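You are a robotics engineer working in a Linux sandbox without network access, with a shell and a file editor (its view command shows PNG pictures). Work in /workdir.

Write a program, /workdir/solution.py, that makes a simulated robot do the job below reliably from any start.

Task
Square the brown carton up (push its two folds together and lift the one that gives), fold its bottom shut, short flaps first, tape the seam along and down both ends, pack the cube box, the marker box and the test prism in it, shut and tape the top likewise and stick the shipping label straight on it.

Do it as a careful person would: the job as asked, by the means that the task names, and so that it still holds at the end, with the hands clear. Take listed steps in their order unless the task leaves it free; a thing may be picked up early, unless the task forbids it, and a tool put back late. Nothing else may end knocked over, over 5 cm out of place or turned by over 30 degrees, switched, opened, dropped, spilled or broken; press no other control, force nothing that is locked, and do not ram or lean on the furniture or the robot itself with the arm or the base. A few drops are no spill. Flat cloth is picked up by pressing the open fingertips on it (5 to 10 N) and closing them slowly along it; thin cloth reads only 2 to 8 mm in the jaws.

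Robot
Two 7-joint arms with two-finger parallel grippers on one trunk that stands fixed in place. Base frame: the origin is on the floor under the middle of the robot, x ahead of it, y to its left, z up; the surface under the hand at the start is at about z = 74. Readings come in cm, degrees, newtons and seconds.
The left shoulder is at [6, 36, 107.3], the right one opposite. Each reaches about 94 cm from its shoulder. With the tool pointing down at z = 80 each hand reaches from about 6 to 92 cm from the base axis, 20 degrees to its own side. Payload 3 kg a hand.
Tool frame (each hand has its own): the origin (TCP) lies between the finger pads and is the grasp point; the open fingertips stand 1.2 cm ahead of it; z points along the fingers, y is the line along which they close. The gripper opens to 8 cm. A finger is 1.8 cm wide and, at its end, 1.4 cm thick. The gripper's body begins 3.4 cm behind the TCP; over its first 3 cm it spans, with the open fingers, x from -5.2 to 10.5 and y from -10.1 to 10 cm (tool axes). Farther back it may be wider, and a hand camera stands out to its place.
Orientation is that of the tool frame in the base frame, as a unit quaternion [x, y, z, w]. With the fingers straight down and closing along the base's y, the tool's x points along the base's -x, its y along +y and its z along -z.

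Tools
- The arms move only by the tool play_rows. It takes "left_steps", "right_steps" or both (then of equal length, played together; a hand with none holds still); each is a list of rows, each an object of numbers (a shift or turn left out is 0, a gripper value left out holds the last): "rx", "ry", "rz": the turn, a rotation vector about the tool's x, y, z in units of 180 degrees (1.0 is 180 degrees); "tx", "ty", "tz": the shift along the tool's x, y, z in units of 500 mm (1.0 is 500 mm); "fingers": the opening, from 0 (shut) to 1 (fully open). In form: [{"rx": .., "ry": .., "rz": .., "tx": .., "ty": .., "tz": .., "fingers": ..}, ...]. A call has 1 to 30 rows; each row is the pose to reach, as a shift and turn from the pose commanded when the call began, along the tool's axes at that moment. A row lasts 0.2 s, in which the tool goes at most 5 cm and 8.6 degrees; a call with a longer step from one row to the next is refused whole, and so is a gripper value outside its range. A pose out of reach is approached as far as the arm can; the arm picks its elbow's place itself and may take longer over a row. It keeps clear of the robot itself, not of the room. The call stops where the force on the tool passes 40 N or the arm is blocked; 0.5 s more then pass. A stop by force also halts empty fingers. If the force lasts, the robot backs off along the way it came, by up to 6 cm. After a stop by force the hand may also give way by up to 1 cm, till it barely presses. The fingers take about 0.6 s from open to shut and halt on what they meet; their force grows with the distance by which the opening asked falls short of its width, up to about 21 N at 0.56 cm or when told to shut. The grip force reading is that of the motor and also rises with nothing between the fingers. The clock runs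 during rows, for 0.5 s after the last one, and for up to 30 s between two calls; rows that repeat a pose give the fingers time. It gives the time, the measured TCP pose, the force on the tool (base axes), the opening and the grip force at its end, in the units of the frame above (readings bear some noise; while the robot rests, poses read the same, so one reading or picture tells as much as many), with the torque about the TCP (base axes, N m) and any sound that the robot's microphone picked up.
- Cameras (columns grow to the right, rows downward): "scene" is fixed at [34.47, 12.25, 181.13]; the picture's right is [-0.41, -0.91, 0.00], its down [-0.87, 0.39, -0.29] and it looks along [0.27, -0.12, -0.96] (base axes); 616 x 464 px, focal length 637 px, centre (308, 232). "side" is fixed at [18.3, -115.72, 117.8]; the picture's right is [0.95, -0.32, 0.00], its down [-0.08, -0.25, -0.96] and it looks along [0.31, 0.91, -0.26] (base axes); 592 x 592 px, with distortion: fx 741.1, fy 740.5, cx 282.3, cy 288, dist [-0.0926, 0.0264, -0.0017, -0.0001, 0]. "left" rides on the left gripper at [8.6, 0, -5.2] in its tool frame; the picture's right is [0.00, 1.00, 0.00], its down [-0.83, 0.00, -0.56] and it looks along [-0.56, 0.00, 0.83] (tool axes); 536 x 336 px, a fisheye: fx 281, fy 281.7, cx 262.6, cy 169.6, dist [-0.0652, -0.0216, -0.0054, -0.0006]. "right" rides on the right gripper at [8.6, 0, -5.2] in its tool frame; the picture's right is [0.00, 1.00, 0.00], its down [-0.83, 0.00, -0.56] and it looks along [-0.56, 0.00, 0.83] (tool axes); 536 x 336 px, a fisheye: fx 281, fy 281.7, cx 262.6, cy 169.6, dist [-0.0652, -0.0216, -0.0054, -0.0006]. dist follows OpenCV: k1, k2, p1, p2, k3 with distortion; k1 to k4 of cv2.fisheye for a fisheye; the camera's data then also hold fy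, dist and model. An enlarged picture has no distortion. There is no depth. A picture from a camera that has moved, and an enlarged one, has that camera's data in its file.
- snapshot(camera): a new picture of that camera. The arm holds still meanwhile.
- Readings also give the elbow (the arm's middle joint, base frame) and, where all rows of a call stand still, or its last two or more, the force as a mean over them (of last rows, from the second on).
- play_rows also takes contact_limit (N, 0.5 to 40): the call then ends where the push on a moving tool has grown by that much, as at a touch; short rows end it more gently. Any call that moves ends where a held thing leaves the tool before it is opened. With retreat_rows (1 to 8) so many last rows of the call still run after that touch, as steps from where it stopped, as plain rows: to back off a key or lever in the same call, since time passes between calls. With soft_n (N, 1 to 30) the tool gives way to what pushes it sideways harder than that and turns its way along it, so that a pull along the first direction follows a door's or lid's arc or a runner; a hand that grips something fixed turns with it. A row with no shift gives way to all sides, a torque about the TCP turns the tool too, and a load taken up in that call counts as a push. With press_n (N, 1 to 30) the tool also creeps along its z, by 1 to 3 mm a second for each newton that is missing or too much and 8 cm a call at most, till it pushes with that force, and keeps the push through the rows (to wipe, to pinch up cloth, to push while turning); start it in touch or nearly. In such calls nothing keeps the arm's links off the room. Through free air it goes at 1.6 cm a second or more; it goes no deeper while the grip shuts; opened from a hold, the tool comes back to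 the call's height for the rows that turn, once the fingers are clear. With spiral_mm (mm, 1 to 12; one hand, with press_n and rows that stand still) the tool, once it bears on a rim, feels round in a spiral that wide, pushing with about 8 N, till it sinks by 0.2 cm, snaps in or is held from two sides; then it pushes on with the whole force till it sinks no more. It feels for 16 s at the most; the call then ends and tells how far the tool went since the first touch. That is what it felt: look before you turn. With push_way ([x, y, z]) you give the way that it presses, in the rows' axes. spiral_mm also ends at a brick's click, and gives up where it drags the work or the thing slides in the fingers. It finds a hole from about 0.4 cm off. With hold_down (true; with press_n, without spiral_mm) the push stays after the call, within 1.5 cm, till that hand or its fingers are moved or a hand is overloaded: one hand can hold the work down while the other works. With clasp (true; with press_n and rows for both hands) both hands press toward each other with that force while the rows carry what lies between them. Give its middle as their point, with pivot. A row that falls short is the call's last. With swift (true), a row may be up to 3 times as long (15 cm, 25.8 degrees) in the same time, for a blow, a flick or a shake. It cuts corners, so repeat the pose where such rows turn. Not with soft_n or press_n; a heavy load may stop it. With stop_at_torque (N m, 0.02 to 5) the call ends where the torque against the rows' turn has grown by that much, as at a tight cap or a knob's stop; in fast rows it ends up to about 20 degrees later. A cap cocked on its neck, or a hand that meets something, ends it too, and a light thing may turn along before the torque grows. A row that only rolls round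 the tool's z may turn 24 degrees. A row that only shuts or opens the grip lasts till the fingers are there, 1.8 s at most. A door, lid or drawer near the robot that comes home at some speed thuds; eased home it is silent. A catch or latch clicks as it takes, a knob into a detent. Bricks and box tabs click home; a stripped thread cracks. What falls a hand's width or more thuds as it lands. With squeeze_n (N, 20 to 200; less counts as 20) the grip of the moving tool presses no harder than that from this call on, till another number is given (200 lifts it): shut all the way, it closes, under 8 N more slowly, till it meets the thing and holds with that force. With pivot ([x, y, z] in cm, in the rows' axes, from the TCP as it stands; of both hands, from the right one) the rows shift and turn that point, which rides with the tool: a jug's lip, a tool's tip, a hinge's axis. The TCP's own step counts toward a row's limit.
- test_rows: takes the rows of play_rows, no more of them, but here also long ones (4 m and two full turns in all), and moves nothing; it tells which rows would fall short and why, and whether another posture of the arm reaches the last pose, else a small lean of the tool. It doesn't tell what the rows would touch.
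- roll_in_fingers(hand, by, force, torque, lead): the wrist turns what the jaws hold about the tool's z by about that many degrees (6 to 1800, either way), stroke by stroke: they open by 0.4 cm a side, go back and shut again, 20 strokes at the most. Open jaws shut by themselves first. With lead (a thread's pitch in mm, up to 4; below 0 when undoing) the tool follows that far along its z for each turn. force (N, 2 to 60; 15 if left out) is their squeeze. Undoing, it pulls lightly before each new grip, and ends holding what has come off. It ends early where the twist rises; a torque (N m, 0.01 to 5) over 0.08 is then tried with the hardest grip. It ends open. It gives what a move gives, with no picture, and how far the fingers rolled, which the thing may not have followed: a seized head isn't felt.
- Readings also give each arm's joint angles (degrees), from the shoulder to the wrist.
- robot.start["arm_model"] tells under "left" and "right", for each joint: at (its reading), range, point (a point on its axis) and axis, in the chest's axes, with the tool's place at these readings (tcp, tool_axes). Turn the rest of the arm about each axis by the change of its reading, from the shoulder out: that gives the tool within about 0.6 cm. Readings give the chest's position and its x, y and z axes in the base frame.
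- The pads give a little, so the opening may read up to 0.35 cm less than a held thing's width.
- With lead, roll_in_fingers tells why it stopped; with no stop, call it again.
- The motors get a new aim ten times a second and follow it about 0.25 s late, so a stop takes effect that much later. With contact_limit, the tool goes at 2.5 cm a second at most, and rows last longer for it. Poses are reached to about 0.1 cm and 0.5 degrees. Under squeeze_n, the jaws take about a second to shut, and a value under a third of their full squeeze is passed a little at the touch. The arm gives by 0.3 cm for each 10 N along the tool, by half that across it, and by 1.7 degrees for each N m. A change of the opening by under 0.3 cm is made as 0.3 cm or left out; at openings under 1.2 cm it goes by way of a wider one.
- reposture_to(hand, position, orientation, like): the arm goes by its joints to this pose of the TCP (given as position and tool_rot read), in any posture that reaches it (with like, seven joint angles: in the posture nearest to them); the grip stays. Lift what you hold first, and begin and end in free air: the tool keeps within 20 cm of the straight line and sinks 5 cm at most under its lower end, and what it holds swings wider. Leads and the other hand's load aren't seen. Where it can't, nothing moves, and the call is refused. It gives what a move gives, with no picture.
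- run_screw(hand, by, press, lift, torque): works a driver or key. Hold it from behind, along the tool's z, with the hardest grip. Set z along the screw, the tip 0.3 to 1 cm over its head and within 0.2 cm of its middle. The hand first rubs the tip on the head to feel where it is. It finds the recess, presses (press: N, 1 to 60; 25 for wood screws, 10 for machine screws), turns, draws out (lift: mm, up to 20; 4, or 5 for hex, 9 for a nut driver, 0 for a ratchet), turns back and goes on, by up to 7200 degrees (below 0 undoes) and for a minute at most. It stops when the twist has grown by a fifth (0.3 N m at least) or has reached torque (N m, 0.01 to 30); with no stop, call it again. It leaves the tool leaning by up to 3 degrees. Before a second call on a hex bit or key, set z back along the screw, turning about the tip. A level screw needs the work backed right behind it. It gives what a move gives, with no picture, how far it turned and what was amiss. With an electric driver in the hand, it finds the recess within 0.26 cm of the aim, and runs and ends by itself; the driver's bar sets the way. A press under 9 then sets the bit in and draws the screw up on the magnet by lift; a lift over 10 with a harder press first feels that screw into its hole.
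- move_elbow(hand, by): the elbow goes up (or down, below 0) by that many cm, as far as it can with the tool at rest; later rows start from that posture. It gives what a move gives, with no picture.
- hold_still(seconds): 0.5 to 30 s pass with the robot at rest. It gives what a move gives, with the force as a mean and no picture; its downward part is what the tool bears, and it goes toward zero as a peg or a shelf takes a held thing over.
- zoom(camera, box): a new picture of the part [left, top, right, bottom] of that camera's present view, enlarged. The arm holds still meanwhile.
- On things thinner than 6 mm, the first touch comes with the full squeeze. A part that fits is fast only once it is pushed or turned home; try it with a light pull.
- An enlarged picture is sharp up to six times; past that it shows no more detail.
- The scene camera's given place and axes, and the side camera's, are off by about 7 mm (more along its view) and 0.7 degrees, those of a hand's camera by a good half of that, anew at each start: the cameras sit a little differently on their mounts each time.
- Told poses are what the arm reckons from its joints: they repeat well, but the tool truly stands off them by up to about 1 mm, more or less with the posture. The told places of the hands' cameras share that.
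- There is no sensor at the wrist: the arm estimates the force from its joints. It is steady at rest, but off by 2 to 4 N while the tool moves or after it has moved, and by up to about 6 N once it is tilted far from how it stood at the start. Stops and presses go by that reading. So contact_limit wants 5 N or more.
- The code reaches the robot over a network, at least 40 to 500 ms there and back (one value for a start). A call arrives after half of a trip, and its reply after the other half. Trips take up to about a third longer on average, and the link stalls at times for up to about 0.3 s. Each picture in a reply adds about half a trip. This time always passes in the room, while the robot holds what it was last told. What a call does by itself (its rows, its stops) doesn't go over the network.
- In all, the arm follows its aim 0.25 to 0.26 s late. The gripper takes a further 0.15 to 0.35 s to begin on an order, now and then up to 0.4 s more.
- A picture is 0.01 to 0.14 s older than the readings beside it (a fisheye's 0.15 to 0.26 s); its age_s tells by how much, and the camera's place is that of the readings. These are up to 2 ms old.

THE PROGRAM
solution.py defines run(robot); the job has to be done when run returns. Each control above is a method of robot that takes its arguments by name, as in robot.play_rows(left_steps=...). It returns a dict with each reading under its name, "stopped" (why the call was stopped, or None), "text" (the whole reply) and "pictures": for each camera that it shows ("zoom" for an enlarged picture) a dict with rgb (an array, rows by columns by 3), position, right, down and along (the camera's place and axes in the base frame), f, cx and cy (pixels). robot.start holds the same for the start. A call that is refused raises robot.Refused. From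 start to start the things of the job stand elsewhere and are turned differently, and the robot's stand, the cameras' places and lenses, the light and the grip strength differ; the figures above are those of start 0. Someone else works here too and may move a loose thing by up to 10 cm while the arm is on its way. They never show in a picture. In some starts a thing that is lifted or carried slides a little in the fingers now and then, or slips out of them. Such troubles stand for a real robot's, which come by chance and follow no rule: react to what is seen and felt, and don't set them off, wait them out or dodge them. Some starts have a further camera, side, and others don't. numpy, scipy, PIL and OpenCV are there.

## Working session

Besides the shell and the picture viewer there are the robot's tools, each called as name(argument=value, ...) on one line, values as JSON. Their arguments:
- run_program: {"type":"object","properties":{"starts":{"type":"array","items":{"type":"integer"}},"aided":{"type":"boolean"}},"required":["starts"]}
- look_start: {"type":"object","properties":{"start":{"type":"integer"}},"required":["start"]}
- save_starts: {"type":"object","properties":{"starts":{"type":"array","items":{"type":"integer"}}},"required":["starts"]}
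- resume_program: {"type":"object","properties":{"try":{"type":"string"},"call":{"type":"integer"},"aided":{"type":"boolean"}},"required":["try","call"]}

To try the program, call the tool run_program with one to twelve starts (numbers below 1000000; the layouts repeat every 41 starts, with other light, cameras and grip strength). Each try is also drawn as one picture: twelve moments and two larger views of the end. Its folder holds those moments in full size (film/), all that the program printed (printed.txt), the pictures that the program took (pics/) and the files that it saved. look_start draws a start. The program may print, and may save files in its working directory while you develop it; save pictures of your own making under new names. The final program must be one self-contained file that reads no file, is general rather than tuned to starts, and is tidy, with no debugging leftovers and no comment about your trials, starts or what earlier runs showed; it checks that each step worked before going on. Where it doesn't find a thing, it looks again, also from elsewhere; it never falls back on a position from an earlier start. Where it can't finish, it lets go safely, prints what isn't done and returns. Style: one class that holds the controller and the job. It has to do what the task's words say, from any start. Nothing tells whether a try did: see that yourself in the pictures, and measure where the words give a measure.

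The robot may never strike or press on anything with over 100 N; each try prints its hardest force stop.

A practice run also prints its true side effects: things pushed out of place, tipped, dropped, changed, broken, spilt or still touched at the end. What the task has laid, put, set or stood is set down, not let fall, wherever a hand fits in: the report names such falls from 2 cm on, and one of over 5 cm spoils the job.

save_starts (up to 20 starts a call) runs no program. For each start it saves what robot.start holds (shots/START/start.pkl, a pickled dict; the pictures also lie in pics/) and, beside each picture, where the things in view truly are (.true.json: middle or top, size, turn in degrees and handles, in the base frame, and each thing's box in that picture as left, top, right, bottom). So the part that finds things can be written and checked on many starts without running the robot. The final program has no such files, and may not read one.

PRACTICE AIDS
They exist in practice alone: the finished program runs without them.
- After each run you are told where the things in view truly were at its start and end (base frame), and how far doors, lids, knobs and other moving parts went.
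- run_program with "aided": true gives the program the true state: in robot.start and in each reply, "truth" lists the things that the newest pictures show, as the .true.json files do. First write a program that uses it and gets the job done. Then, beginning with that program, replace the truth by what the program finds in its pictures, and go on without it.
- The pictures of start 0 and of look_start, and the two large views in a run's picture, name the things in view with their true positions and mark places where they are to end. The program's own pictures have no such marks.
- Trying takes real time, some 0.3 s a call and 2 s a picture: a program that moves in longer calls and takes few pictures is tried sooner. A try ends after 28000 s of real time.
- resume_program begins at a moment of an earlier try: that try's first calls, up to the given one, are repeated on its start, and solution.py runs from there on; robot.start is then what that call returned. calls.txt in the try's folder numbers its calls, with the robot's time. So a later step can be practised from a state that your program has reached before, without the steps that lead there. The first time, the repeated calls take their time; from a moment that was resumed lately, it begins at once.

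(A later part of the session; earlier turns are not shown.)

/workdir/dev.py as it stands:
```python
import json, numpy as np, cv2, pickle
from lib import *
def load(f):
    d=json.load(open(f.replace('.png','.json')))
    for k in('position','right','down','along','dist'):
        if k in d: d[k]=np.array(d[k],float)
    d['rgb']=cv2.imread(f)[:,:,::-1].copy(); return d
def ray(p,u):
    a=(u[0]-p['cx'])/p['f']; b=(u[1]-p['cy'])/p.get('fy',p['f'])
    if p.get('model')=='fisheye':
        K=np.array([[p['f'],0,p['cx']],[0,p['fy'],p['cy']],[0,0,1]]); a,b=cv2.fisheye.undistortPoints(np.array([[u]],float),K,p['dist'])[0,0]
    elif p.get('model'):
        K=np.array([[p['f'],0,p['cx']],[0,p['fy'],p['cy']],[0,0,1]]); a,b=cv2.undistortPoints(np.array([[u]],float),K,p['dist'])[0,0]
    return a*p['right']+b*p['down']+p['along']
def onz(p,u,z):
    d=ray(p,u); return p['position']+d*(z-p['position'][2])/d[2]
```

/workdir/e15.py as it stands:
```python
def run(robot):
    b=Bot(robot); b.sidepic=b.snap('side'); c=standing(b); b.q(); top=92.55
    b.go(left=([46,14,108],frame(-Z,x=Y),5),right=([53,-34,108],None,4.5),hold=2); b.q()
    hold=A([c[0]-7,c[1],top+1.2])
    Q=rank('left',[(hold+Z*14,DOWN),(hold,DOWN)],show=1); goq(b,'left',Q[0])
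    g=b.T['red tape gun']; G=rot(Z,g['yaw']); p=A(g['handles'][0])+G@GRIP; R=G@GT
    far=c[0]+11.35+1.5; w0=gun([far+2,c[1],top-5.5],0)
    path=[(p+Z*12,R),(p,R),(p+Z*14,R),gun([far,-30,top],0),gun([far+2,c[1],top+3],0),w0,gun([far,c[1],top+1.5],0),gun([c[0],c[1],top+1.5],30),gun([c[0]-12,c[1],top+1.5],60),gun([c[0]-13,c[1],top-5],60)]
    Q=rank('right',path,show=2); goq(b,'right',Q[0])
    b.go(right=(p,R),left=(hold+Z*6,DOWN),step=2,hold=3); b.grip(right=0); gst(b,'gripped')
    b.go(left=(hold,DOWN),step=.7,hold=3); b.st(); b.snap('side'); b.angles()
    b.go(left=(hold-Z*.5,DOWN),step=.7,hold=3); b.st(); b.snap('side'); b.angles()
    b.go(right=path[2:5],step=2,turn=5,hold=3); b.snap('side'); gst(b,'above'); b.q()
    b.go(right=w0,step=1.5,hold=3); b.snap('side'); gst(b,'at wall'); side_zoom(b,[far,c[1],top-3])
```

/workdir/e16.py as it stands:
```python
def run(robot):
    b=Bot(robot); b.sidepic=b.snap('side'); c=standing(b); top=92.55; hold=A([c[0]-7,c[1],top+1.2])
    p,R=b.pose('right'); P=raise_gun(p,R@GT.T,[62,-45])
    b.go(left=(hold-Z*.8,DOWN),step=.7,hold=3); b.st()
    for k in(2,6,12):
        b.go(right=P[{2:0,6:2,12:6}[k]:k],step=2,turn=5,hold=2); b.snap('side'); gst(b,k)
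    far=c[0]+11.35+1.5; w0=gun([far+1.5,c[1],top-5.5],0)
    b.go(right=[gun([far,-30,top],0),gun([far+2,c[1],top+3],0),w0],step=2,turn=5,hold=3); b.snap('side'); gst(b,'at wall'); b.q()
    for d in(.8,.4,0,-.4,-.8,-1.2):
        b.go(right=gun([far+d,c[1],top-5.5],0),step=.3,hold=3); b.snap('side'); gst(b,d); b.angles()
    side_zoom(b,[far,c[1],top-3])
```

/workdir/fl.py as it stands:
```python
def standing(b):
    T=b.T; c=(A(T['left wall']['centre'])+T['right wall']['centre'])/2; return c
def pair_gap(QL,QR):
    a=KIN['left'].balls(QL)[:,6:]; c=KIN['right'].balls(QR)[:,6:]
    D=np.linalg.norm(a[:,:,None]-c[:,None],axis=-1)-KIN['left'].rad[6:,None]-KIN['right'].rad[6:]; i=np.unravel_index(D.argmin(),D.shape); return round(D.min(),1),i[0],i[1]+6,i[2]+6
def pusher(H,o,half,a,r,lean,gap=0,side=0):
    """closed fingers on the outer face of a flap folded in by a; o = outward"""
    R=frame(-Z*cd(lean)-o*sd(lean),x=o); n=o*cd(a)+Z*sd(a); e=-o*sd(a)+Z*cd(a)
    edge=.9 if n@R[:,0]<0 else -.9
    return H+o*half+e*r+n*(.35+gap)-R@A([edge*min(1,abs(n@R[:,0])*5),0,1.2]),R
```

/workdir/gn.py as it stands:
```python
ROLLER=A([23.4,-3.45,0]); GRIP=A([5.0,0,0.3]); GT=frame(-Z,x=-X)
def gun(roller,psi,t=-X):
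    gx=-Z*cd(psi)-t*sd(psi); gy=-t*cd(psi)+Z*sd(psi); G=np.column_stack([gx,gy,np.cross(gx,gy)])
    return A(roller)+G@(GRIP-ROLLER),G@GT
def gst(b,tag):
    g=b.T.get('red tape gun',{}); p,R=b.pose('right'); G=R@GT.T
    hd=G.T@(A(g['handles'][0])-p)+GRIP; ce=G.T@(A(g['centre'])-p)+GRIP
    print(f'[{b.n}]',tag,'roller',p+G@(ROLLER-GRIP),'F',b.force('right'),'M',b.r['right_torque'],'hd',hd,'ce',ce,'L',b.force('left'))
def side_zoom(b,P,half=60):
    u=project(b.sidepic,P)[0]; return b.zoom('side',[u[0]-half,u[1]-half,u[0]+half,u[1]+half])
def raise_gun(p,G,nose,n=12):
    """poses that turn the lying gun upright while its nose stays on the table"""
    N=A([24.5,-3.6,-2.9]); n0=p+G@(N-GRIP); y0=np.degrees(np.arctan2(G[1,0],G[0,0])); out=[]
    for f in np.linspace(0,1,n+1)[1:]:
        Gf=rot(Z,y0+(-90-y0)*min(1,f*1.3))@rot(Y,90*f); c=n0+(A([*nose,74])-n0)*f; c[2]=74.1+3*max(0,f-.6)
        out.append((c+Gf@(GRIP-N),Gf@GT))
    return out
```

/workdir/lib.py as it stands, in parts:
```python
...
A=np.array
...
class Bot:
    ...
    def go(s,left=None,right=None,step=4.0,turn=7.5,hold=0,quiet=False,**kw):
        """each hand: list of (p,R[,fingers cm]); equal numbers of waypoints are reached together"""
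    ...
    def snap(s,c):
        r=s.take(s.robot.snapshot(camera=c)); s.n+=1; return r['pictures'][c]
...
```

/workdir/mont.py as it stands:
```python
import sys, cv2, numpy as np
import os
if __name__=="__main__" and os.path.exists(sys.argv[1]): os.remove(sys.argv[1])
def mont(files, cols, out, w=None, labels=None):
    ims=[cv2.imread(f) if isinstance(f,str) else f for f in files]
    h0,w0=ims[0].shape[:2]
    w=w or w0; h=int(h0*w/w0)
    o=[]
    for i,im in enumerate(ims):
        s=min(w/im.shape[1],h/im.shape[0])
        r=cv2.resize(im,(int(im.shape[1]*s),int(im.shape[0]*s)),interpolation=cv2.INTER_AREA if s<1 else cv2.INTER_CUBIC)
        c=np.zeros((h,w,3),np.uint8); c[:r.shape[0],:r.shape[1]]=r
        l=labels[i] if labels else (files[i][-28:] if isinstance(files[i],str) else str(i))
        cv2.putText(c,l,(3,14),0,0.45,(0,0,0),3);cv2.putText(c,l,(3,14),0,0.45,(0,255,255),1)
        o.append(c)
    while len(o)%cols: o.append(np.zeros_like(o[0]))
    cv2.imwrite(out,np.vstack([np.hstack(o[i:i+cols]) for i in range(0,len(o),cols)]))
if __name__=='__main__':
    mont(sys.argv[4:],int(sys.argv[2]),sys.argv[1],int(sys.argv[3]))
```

```bash
cd /workdir && cat ortho.py; cat > e21.py <<'EOF'
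def run(robot):
    b=Bot(robot); b.sidepic=b.snap('side'); c=A([53.3,-5.05]); top=92.55; xe=64.7; xn=41.95; r=1.3
    def at(x,z,psi): return gun([x,c[1],z],psi)
    for psi in(-8,-16,-24,-32):
        b.go(right=[at(xe+r+.7,top-4,psi)],step=.5,turn=3,hold=2); gst(b,'free %d'%psi)
        b.go(right=[at(xe+r-.5,top-4,psi)],step=.3,hold=2); gst(b,'touch')
        r_=b.go(right=[at(xe+r-.5,top-1.,psi)],step=.4,hold=2); gst(b,'up'); b.snap('side')
        if 'rip' in r_['text']: break
        b.go(right=[at(xe+r+.7,top-1,psi)],step=.5)
    b.go(right=[at(xe+r-.5,top+r+.3,psi)],step=.4,hold=2); b.snap('side'); gst(b,'top'); side_zoom(b,[xe,c[1],top],45)
EOF
./mk plan.py fl.py gn.py e21.py
```

```text
from dev import *
from mont import mont
import sys
def ortho(p,z=74,x0=20,x1=115,y0=-70,y1=65,s=3.5):
    xs=np.arange(x1,x0,-1/s); ys=np.arange(y1,y0,-1/s)
    P=np.stack([*np.meshgrid(xs,ys,indexing='ij'),np.full((len(xs),len(ys)),z)],-1)
    u=project(p,P.reshape(-1,3)).reshape(len(xs),len(ys),2).astype(np.float32)
    im=cv2.remap(p['rgb'][:,:,::-1],u[...,0],u[...,1],cv2.INTER_LINEAR)
    for x in range(20,120,20): cv2.line(im,(0,int((x1-x)*s)),(12,int((x1-x)*s)),(0,255,0))
    for y in range(-60,70,20): cv2.line(im,(int((y1-y)*s),len(xs)-12),(int((y1-y)*s),len(xs)),(0,255,0))
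    return im
if __name__=='__main__':
    L=list(map(int,sys.argv[1:]))
    mont([ortho(load(f'shots/{i}/pics/000_scene.png')) for i in L],5,'v/a.png',400,[str(i) for i in L])
```

resume_program(try="030_start0", call=206, aided=true)

```text
start 0: the program ran to its end; ended at 526 s after 8 calls; force stops 0; side effects: parcel back bottom is still touched; parcel front bottom is still touched; parcel gun is still touched; picture: runs/035_start0/film.png
truly, at the start (base frame, cm): brown carton middle [59.2, -11.2, 74.2], turned -86.0 degrees; cube box middle [45.8, 42.3, 75.5], turned -3.0 degrees; brown carton inside top [54.8, -11.6, 82.3], turned -86.0 degrees; marker box middle [51.3, 20.2, 75.7], turned 110.0 degrees; test prism middle [58.3, 35.9, 75.8], turned 150.0 degrees; shipping label middle [71.8, 23.9, 81.5], turned -61.0 degrees; brown carton left bottom flap middle [50.3, -8.9, 74.8], turned to 0.0 degrees (shut 90.0, open 0.0); brown carton front bottom flap middle [50.1, -11.9, 74.2], turned to 0.0 degrees (shut 90.0, open 0.0); brown carton left wall middle [59.0, -8.2, 74.8], turned to 2.0 degrees (shut 90.0, open 0.0); brown carton back bottom flap middle [51.3, -27.9, 75.1], turned to 0.0 degrees (shut 90.0, open 0.0); brown carton back wall middle [60.4, -27.2, 75.1], turned to 178.0 degrees (shut 90.0, open 0.0); brown carton right bottom flap middle [51.9, -30.8, 74.5], turned to -0.0 degrees (shut 90.0, open 0.0); brown carton right wall middle [60.7, -30.2, 74.5], turned to 2.0 degrees (shut 90.0, open 0.0); brown carton left top flap middle [67.7, -7.6, 74.8], turned to 0.0 degrees (shut 90.0, open 0.0); brown carton front top flap middle [68.3, -10.5, 74.2], turned to 0.0 degrees (shut 90.0, open 0.0); brown carton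 back top flap middle [69.5, -26.5, 75.1], turned to 0.0 degrees (shut 90.0, open 0.0)
truly, at the end (base frame, cm): brown carton middle [53.7, 3.1, 87.1], turned 179.0 degrees; cube box middle [45.8, 42.3, 75.5], turned -3.0 degrees; brown carton inside top [53.6, -5.1, 91.6], turned 179.0 degrees; marker box middle [51.3, 20.5, 75.7], turned 110.0 degrees; test prism middle [58.3, 35.9, 75.8], turned 150.0 degrees; shipping label middle [71.8, 23.9, 81.5], turned -61.0 degrees; brown carton right bottom flap middle [46.2, -5.1, 91.8], turned to 90.8 degrees (shut 90.0, open 0.0); red tape gun middle [72.6, -4.9, 107.2], turned 172.0 degrees; brown carton right wall middle [42.2, -4.9, 87.1], turned to 88.2 degrees (shut 90.0, open 0.0); brown carton back bottom flap middle [53.0, -9.2, 92.2], turned to 90.3 degrees (shut 90.0, open 0.0); brown carton front bottom flap middle [53.6, -1.0, 92.2], turned to 90.3 degrees (shut 90.0, open 0.0); brown carton back wall middle [53.0, -13.2, 87.1], turned to 91.8 degrees (shut 90.0, open 0.0); brown carton left bottom flap middle [60.5, -5.1, 91.8], turned to 90.0 degrees (shut 90.0, open 0.0); brown carton right top flap middle [42.2, -4.9, 78.4], turned to -0.0 degrees (shut 90.0, open 0.0); brown carton back top flap middle [53.0, -13.2, 78.0], turned to 1.1 degrees (shut 90.0, open 0.0); brown carton front top flap middle [53.7, 3.1, 78.0], turned to 0.8 degrees (shut 90.0, open 0.0)
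truly, parts that move: brown carton left bottom flap turns from 90 (shut) to 0 (open) degrees: 0 at the start, 0 to 90 on the way, 90 at the end; brown carton front bottom flap turns from 90 (shut) to 0 (open) degrees: 0 at the start, 0 to 90.3 on the way, 90.3 at the end; brown carton left wall turns from 90 (shut) to 0 (open) degrees: 2 at the start, 2 to 88.3 on the way, 88.2 at the end; brown carton back bottom flap turns from 90 (shut) to 0 (open) degrees: 0 at the start, 0 to 90.3 on the way, 90.3 at the end; brown carton back wall turns from 90 (shut) to 0 (open) degrees: 178 at the start, 91.7 to 178 on the way, 91.8 at the end; brown carton right bottom flap turns from 90 (shut) to 0 (open) degrees: -0 at the start, -0 to 90.9 on the way, 90.8 at the end; brown carton right wall turns from 90 (shut) to 0 (open) degrees: 2 at the start, 2 to 88.3 on the way, 88.2 at the end; brown carton left top flap turns from 90 (shut) to 0 (open) degrees: 0 at the start, 0 to 0 on the way, 0 at the end
[2] free -8 roller [66.73 -4.99 88.53] F [ 2.3  2.3 -1.4] M [-0.49, 0.14, 0.06] hd [ 0.14 -0.1  -0.  ] ce [ 9.49  1.62 -0.2 ] L [-1.   1.2 15.8]
[3] touch roller [65.97 -5.03 88.5 ] F [ 8.5  4.1 -1.9] M [-0.32, -0.11, 0.49] hd [ 0.12 -0.15  0.02] ce [ 9.48  1.61 -0.17] L [-1.2  1.4 15.9]
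[4] up roller [65.91 -5.1  91.38] F [ 6.7  2.8 -2.6] M [-0.21, -0.45, 0.28] hd [ 0.09 -0.07  0.03] ce [ 9.45  1.68 -0.19] L [-1.4  1.6 15.8]
[7] top roller [65.57 -5.04 94.18] F [ 4.6  2.7 -2.8] M [-0.32, 0.29, 0.23] hd [ 0.19 -0.13  0.05] ce [ 9.53  1.69 -0.15] L [-0.9  1.2 15.5]
```

```bash
cd /workdir && sed -i "s/if 'rip' in r_\['text'\]/if 'heard' in r_['text']/; s/for psi in(-8,-16,-24,-32)/for psi in(-14,-22,-30,-38)/" e21.py && ./mk plan.py fl.py gn.py e21.py; python ortho.py $(seq 0 19)
```

```text
(no output)
```

resume_program(try="030_start0", call=206, aided=true)

```text
start 0: the program ran to its end; ended at 557 s after 24 calls; force stops 0; side effects: parcel back bottom is still touched; parcel front bottom is still touched; parcel gun is still touched; picture: runs/036_start0/film.png
truly, at the start (base frame, cm): brown carton middle [59.2, -11.2, 74.2], turned -86.0 degrees; cube box middle [45.8, 42.3, 75.5], turned -3.0 degrees; brown carton inside top [54.8, -11.6, 82.3], turned -86.0 degrees; marker box middle [51.3, 20.2, 75.7], turned 110.0 degrees; test prism middle [58.3, 35.9, 75.8], turned 150.0 degrees; shipping label middle [71.8, 23.9, 81.5], turned -61.0 degrees; brown carton left bottom flap middle [50.3, -8.9, 74.8], turned to 0.0 degrees (shut 90.0, open 0.0); brown carton front bottom flap middle [50.1, -11.9, 74.2], turned to 0.0 degrees (shut 90.0, open 0.0); brown carton left wall middle [59.0, -8.2, 74.8], turned to 2.0 degrees (shut 90.0, open 0.0); brown carton back bottom flap middle [51.3, -27.9, 75.1], turned to 0.0 degrees (shut 90.0, open 0.0); brown carton back wall middle [60.4, -27.2, 75.1], turned to 178.0 degrees (shut 90.0, open 0.0); brown carton right bottom flap middle [51.9, -30.8, 74.5],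 turned to -0.0 degrees (shut 90.0, open 0.0); brown carton right wall middle [60.7, -30.2, 74.5], turned to 2.0 degrees (shut 90.0, open 0.0); brown carton left top flap middle [67.7, -7.6, 74.8], turned to 0.0 degrees (shut 90.0, open 0.0); brown carton front top flap middle [68.3, -10.5, 74.2], turned to 0.0 degrees (shut 90.0, open 0.0); brown carton back top flap middle [69.5, -26.5, 75.1], turned to 0.0 degrees (shut 90.0, open 0.0)
truly, at the end (base frame, cm): brown carton middle [53.7, 3.1, 87.1], turned 179.0 degrees; cube box middle [45.8, 42.3, 75.5], turned -3.0 degrees; brown carton inside top [53.6, -5.0, 91.6], turned 179.0 degrees; marker box middle [51.3, 20.5, 75.7], turned 110.0 degrees; test prism middle [58.3, 35.9, 75.8], turned 150.0 degrees; shipping label middle [71.8, 23.9, 81.5], turned -61.0 degrees; brown carton right bottom flap middle [46.2, -5.0, 91.8], turned to 90.8 degrees (shut 90.0, open 0.0); red tape gun middle [78.1, -4.8, 101.8], turned 178.0 degrees; brown carton right wall middle [42.2, -4.9, 87.1], turned to 88.2 degrees (shut 90.0, open 0.0); brown carton back bottom flap middle [53.0, -9.2, 92.2], turned to 90.3 degrees (shut 90.0, open 0.0); brown carton front bottom flap middle [53.6, -0.9, 92.2], turned to 90.3 degrees (shut 90.0, open 0.0); brown carton back wall middle [53.0, -13.2, 87.1], turned to 91.8 degrees (shut 90.0, open 0.0); brown carton left bottom flap middle [60.5, -5.1, 91.8], turned to 90.0 degrees (shut 90.0, open 0.0); brown carton right top flap middle [42.2, -4.9, 78.4], turned to -0.0 degrees (shut 90.0, open 0.0); brown carton back top flap middle [53.0, -13.2, 78.0], turned to 1.0 degrees (shut 90.0, open 0.0); brown carton front top flap middle [53.7, 3.1, 78.0], turned to 0.8 degrees (shut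 90.0, open 0.0)
truly, parts that move: brown carton left bottom flap turns from 90 (shut) to 0 (open) degrees: 0 at the start, 0 to 90 on the way, 90 at the end; brown carton front bottom flap turns from 90 (shut) to 0 (open) degrees: 0 at the start, 0 to 90.3 on the way, 90.3 at the end; brown carton left wall turns from 90 (shut) to 0 (open) degrees: 2 at the start, 2 to 88.2 on the way, 88.2 at the end; brown carton back bottom flap turns from 90 (shut) to 0 (open) degrees: 0 at the start, 0 to 90.3 on the way, 90.3 at the end; brown carton back wall turns from 90 (shut) to 0 (open) degrees: 178 at the start, 91.8 to 178 on the way, 91.8 at the end; brown carton right bottom flap turns from 90 (shut) to 0 (open) degrees: -0 at the start, -0 to 90.8 on the way, 90.8 at the end; brown carton right wall turns from 90 (shut) to 0 (open) degrees: 2 at the start, 2 to 88.2 on the way, 88.2 at the end; brown carton left top flap turns from 90 (shut) to 0 (open) degrees: 0 at the start, 0 to 0 on the way, 0 at the end
[2] free -14 roller [66.73 -4.92 88.55] F [ 2.7  3.6 -1.7] M [-0.5, 0.23, 0.2] hd [ 0.12 -0.06 -0.02] ce [ 9.5   1.58 -0.18] L [-1.   1.1 15.6]
[3] touch roller [65.92 -5.02 88.39] F [ 8.1  3.7 -1.6] M [-0.38, -0.3, 0.36] hd [ 0.14 -0.13 -0.02] ce [ 9.49  1.62 -0.19] L [-1.4  1.4 15.7]
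[4] up roller [65.83 -4.99 91.51] F [ 5.8  3.  -2.3] M [-0.39, -0.28, 0.16] hd [ 0.13 -0.16  0.01] ce [ 9.46  1.64 -0.15] L [-1.   1.5 15.9]
[7] free -22 roller [66.72 -5.04 88.54] F [ 3.4  3.8 -0.9] M [-0.5, 0.07, 0.38] hd [ 0.16 -0.06 -0.02] ce [ 9.49  1.67 -0.21] L [-1.   1.2 15.7]
[8] touch roller [65.91 -5.   88.38] F [ 7.6  2.5 -0.4] M [-0.5, -0.35, 0.29] hd [ 0.13 -0.08 -0.03] ce [ 9.51  1.7  -0.22] L [-1.3  1.4 15.8]
[9] up roller [65.84 -5.1  91.4 ] F [ 7.5  3.6 -1.9] M [-0.23, -0.33, 0.33] hd [ 0.19 -0.08 -0.01] ce [ 9.47  1.71 -0.2 ] L [-1.2  1.5 15.7]
[12] free -30 roller [66.76 -4.99 88.57] F [ 5.1  3.6 -0.3] M [-0.53, -0.01, 0.37] hd [ 0.18 -0.04 -0.02] ce [ 9.58  1.68 -0.2 ] L [-0.8  1.3 15.9]
[13] touch roller [65.96 -5.03 88.35] F [ 7.9  3.8 -1.1] M [-0.27, -0.49, 0.29] hd [ 0.24 -0.11  0.01] ce [ 9.52  1.71 -0.17] L [-1.1  1.1 15.9]
[14] up roller [65.88 -5.12 91.37] F [ 7.   4.3 -2.8] M [-0.37, -0.26, 0.26] hd [ 0.21 -0.08 -0.04] ce [ 9.54  1.67 -0.24] L [-1.2  1.3 15.8]
[17] free -38 roller [66.8  -4.97 88.48] F [2.3 3.8 0.9] M [-0.72, -0.19, 0.04] hd [ 0.15 -0.07  0.02] ce [ 9.57  1.65 -0.19] L [-1.3  2.2 16.7]
   ! 18 None ['heard: rip']
[18] touch roller [65.8  -5.09 88.42] F [ 8.2  3.9 -1.4] M [-0.32, -0.47, 0.43] hd [ 0.17 -0.16 -0.01] ce [ 9.49  1.79 -0.21] L [-1.3  1.7 15.9]
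[19] up roller [65.78 -5.11 91.44] F [ 6.8  2.7 -2.4] M [-0.38, -0.58, 0.3] hd [ 0.17 -0.14  0.01] ce [ 9.5   1.82 -0.19] L [-1.2  1.3 15.9]
[23] top roller [65.52 -5.05 94.11] F [ 4.6  3.3 -2.3] M [-0.27, -0.01, 0.32] hd [ 0.19 -0.04 -0.  ] ce [ 9.6   1.73 -0.21] L [-1.1  1.4 15.8]
```

View /workdir/v/a.png

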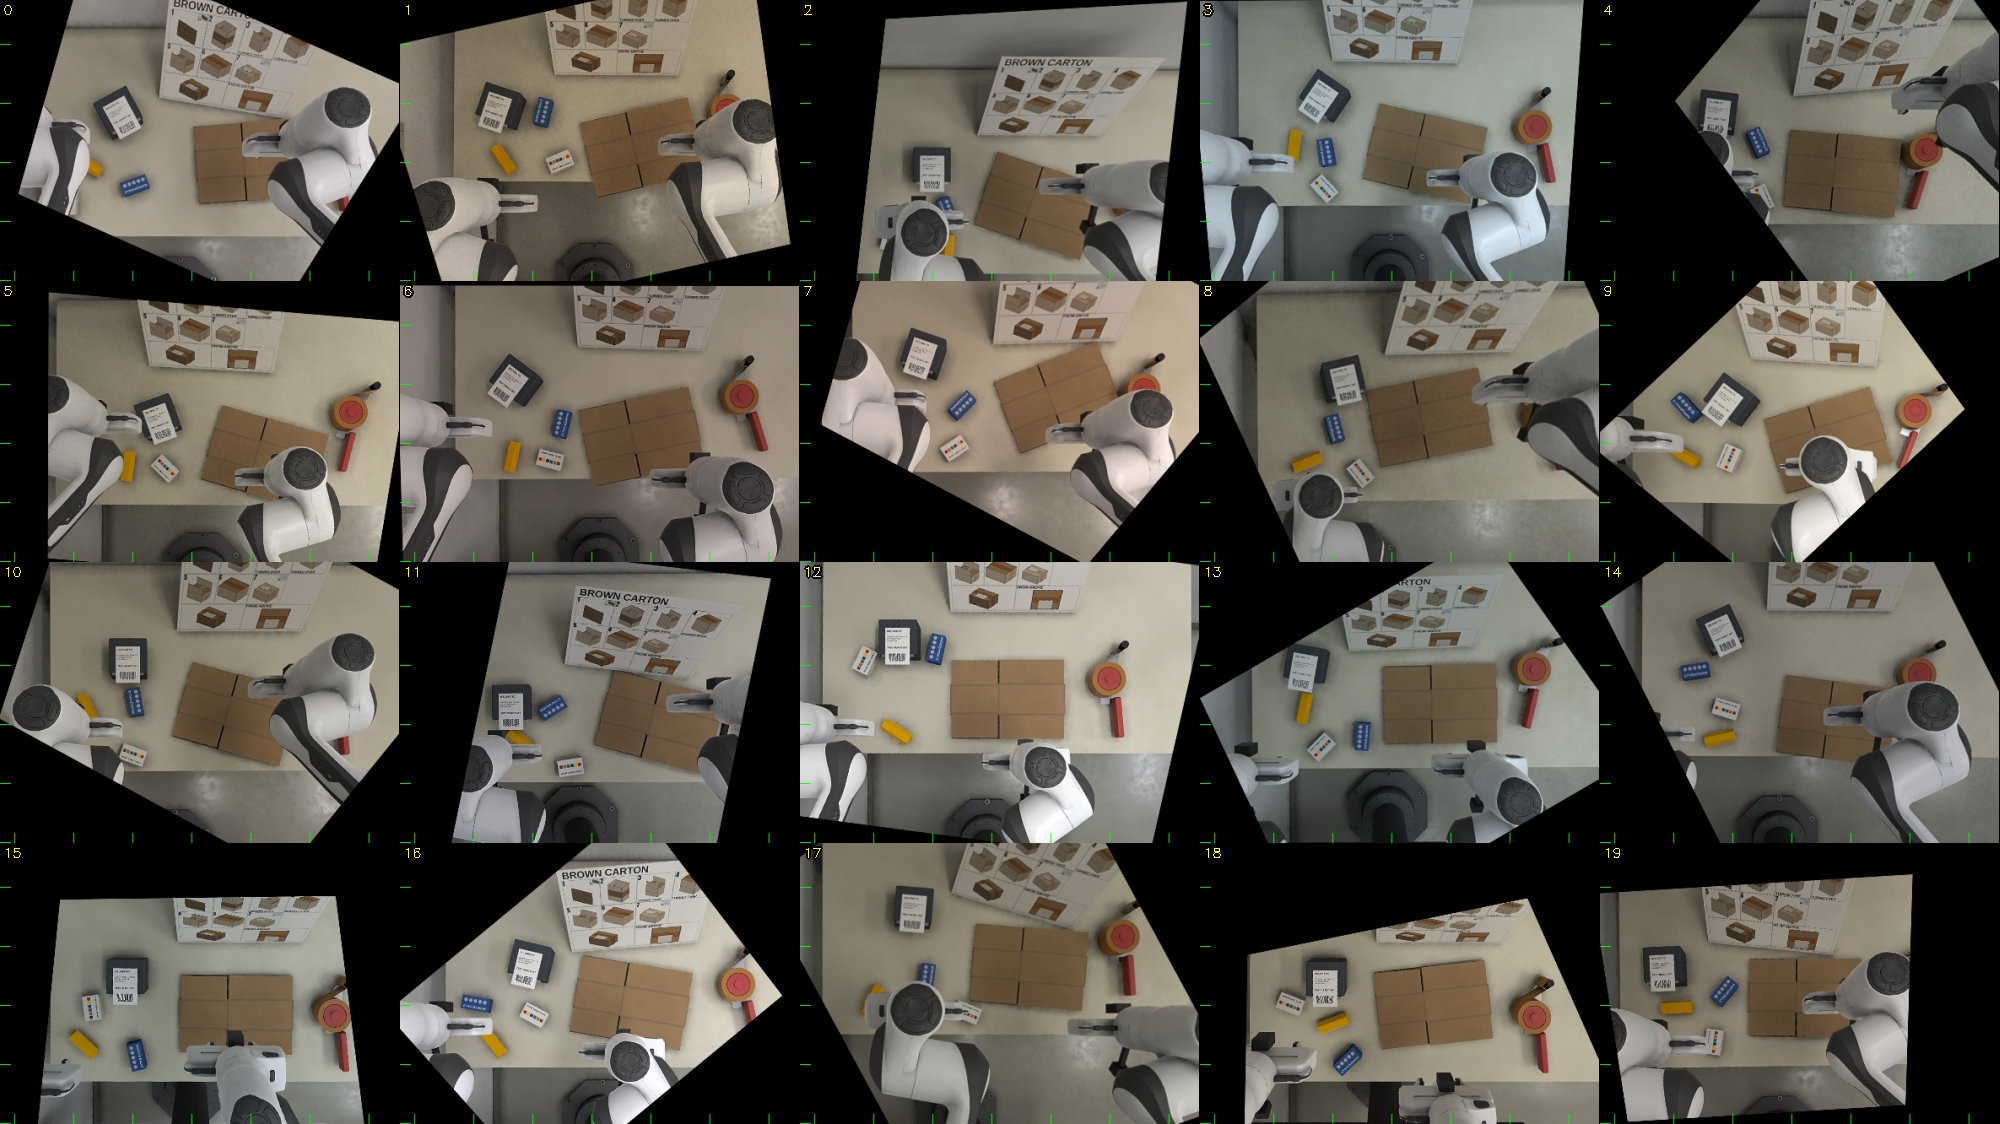

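```bash
cd /workdir
for r in 024 027 028 029 030 034 036; do d=$(ls -d runs/${r}*); echo $r $(stat -c %y $d/solution.py | cut -c12-19) $(stat -c %y $d/printed.txt | cut -c12-19) $(stat -c %y $d/film.png | cut -c12-19) $(ls $d/pics/*.png | wc -l) $(stat -c %w $d | cut -c12-19); done; stat -c %y e14.py e15.py e16.py e20.py e21.py
```

```text
024 12:42:58 12:45:35 00:00:00 12 12:42:58
027 12:58:25 13:00:32 00:00:00 12 12:58:25
028 13:02:02 13:05:42 00:00:00 17 13:02:02
029 13:07:03 13:10:40 00:00:00 7 13:07:03
030 13:12:46 13:14:36 00:00:00 12 13:12:46
034 13:28:09 13:30:23 00:00:00 8 13:28:09
036 13:37:24 13:39:27 00:00:00 7 13:37:24
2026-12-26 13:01:52.415332047 +0000
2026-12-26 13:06:51.006077315 +0000
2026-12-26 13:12:36.442091885 +0000
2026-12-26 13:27:54.750453095 +0000
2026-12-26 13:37:08.688720202 +0000
```

```bash
cd /workdir; ls; wc -l *.py
```

```text
__pycache__
dev.py
e1.py
e10.py
e11.py
e12.py
e13.py
e14.py
e15.py
e16.py
e17.py
e18.py
e19.py
e2.py
e20.py
e21.py
e3.py
e4.py
e5.py
e6.py
e7.py
e8.py
e9.py
fl.py
g3.py
gn.py
kin.py
lay.py
lib.py
mk
mont.py
ortho.py
pics
plan.py
runs
shots
solution.py
sq.py
start0
su.py
t1.py
v
   16 dev.py
    8 e1.py
   24 e10.py
   14 e11.py
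   15 e12.py
   19 e13.py
   27 e14.py
   14 e15.py
   11 e16.py
    9 e17.py
   15 e18.py
    9 e19.py
   16 e2.py
   13 e20.py
   10 e21.py
   15 e3.py
   12 e4.py
   17 e5.py
    9 e6.py
    7 e7.py
   13 e8.py
   11 e9.py
   10 fl.py
    8 g3.py
   17 gn.py
   25 kin.py
   32 lay.py
  145 lib.py
   19 mont.py
   14 ortho.py
   73 plan.py
  255 solution.py
   10 sq.py
   10 su.py
    5 t1.py
  927 total
```

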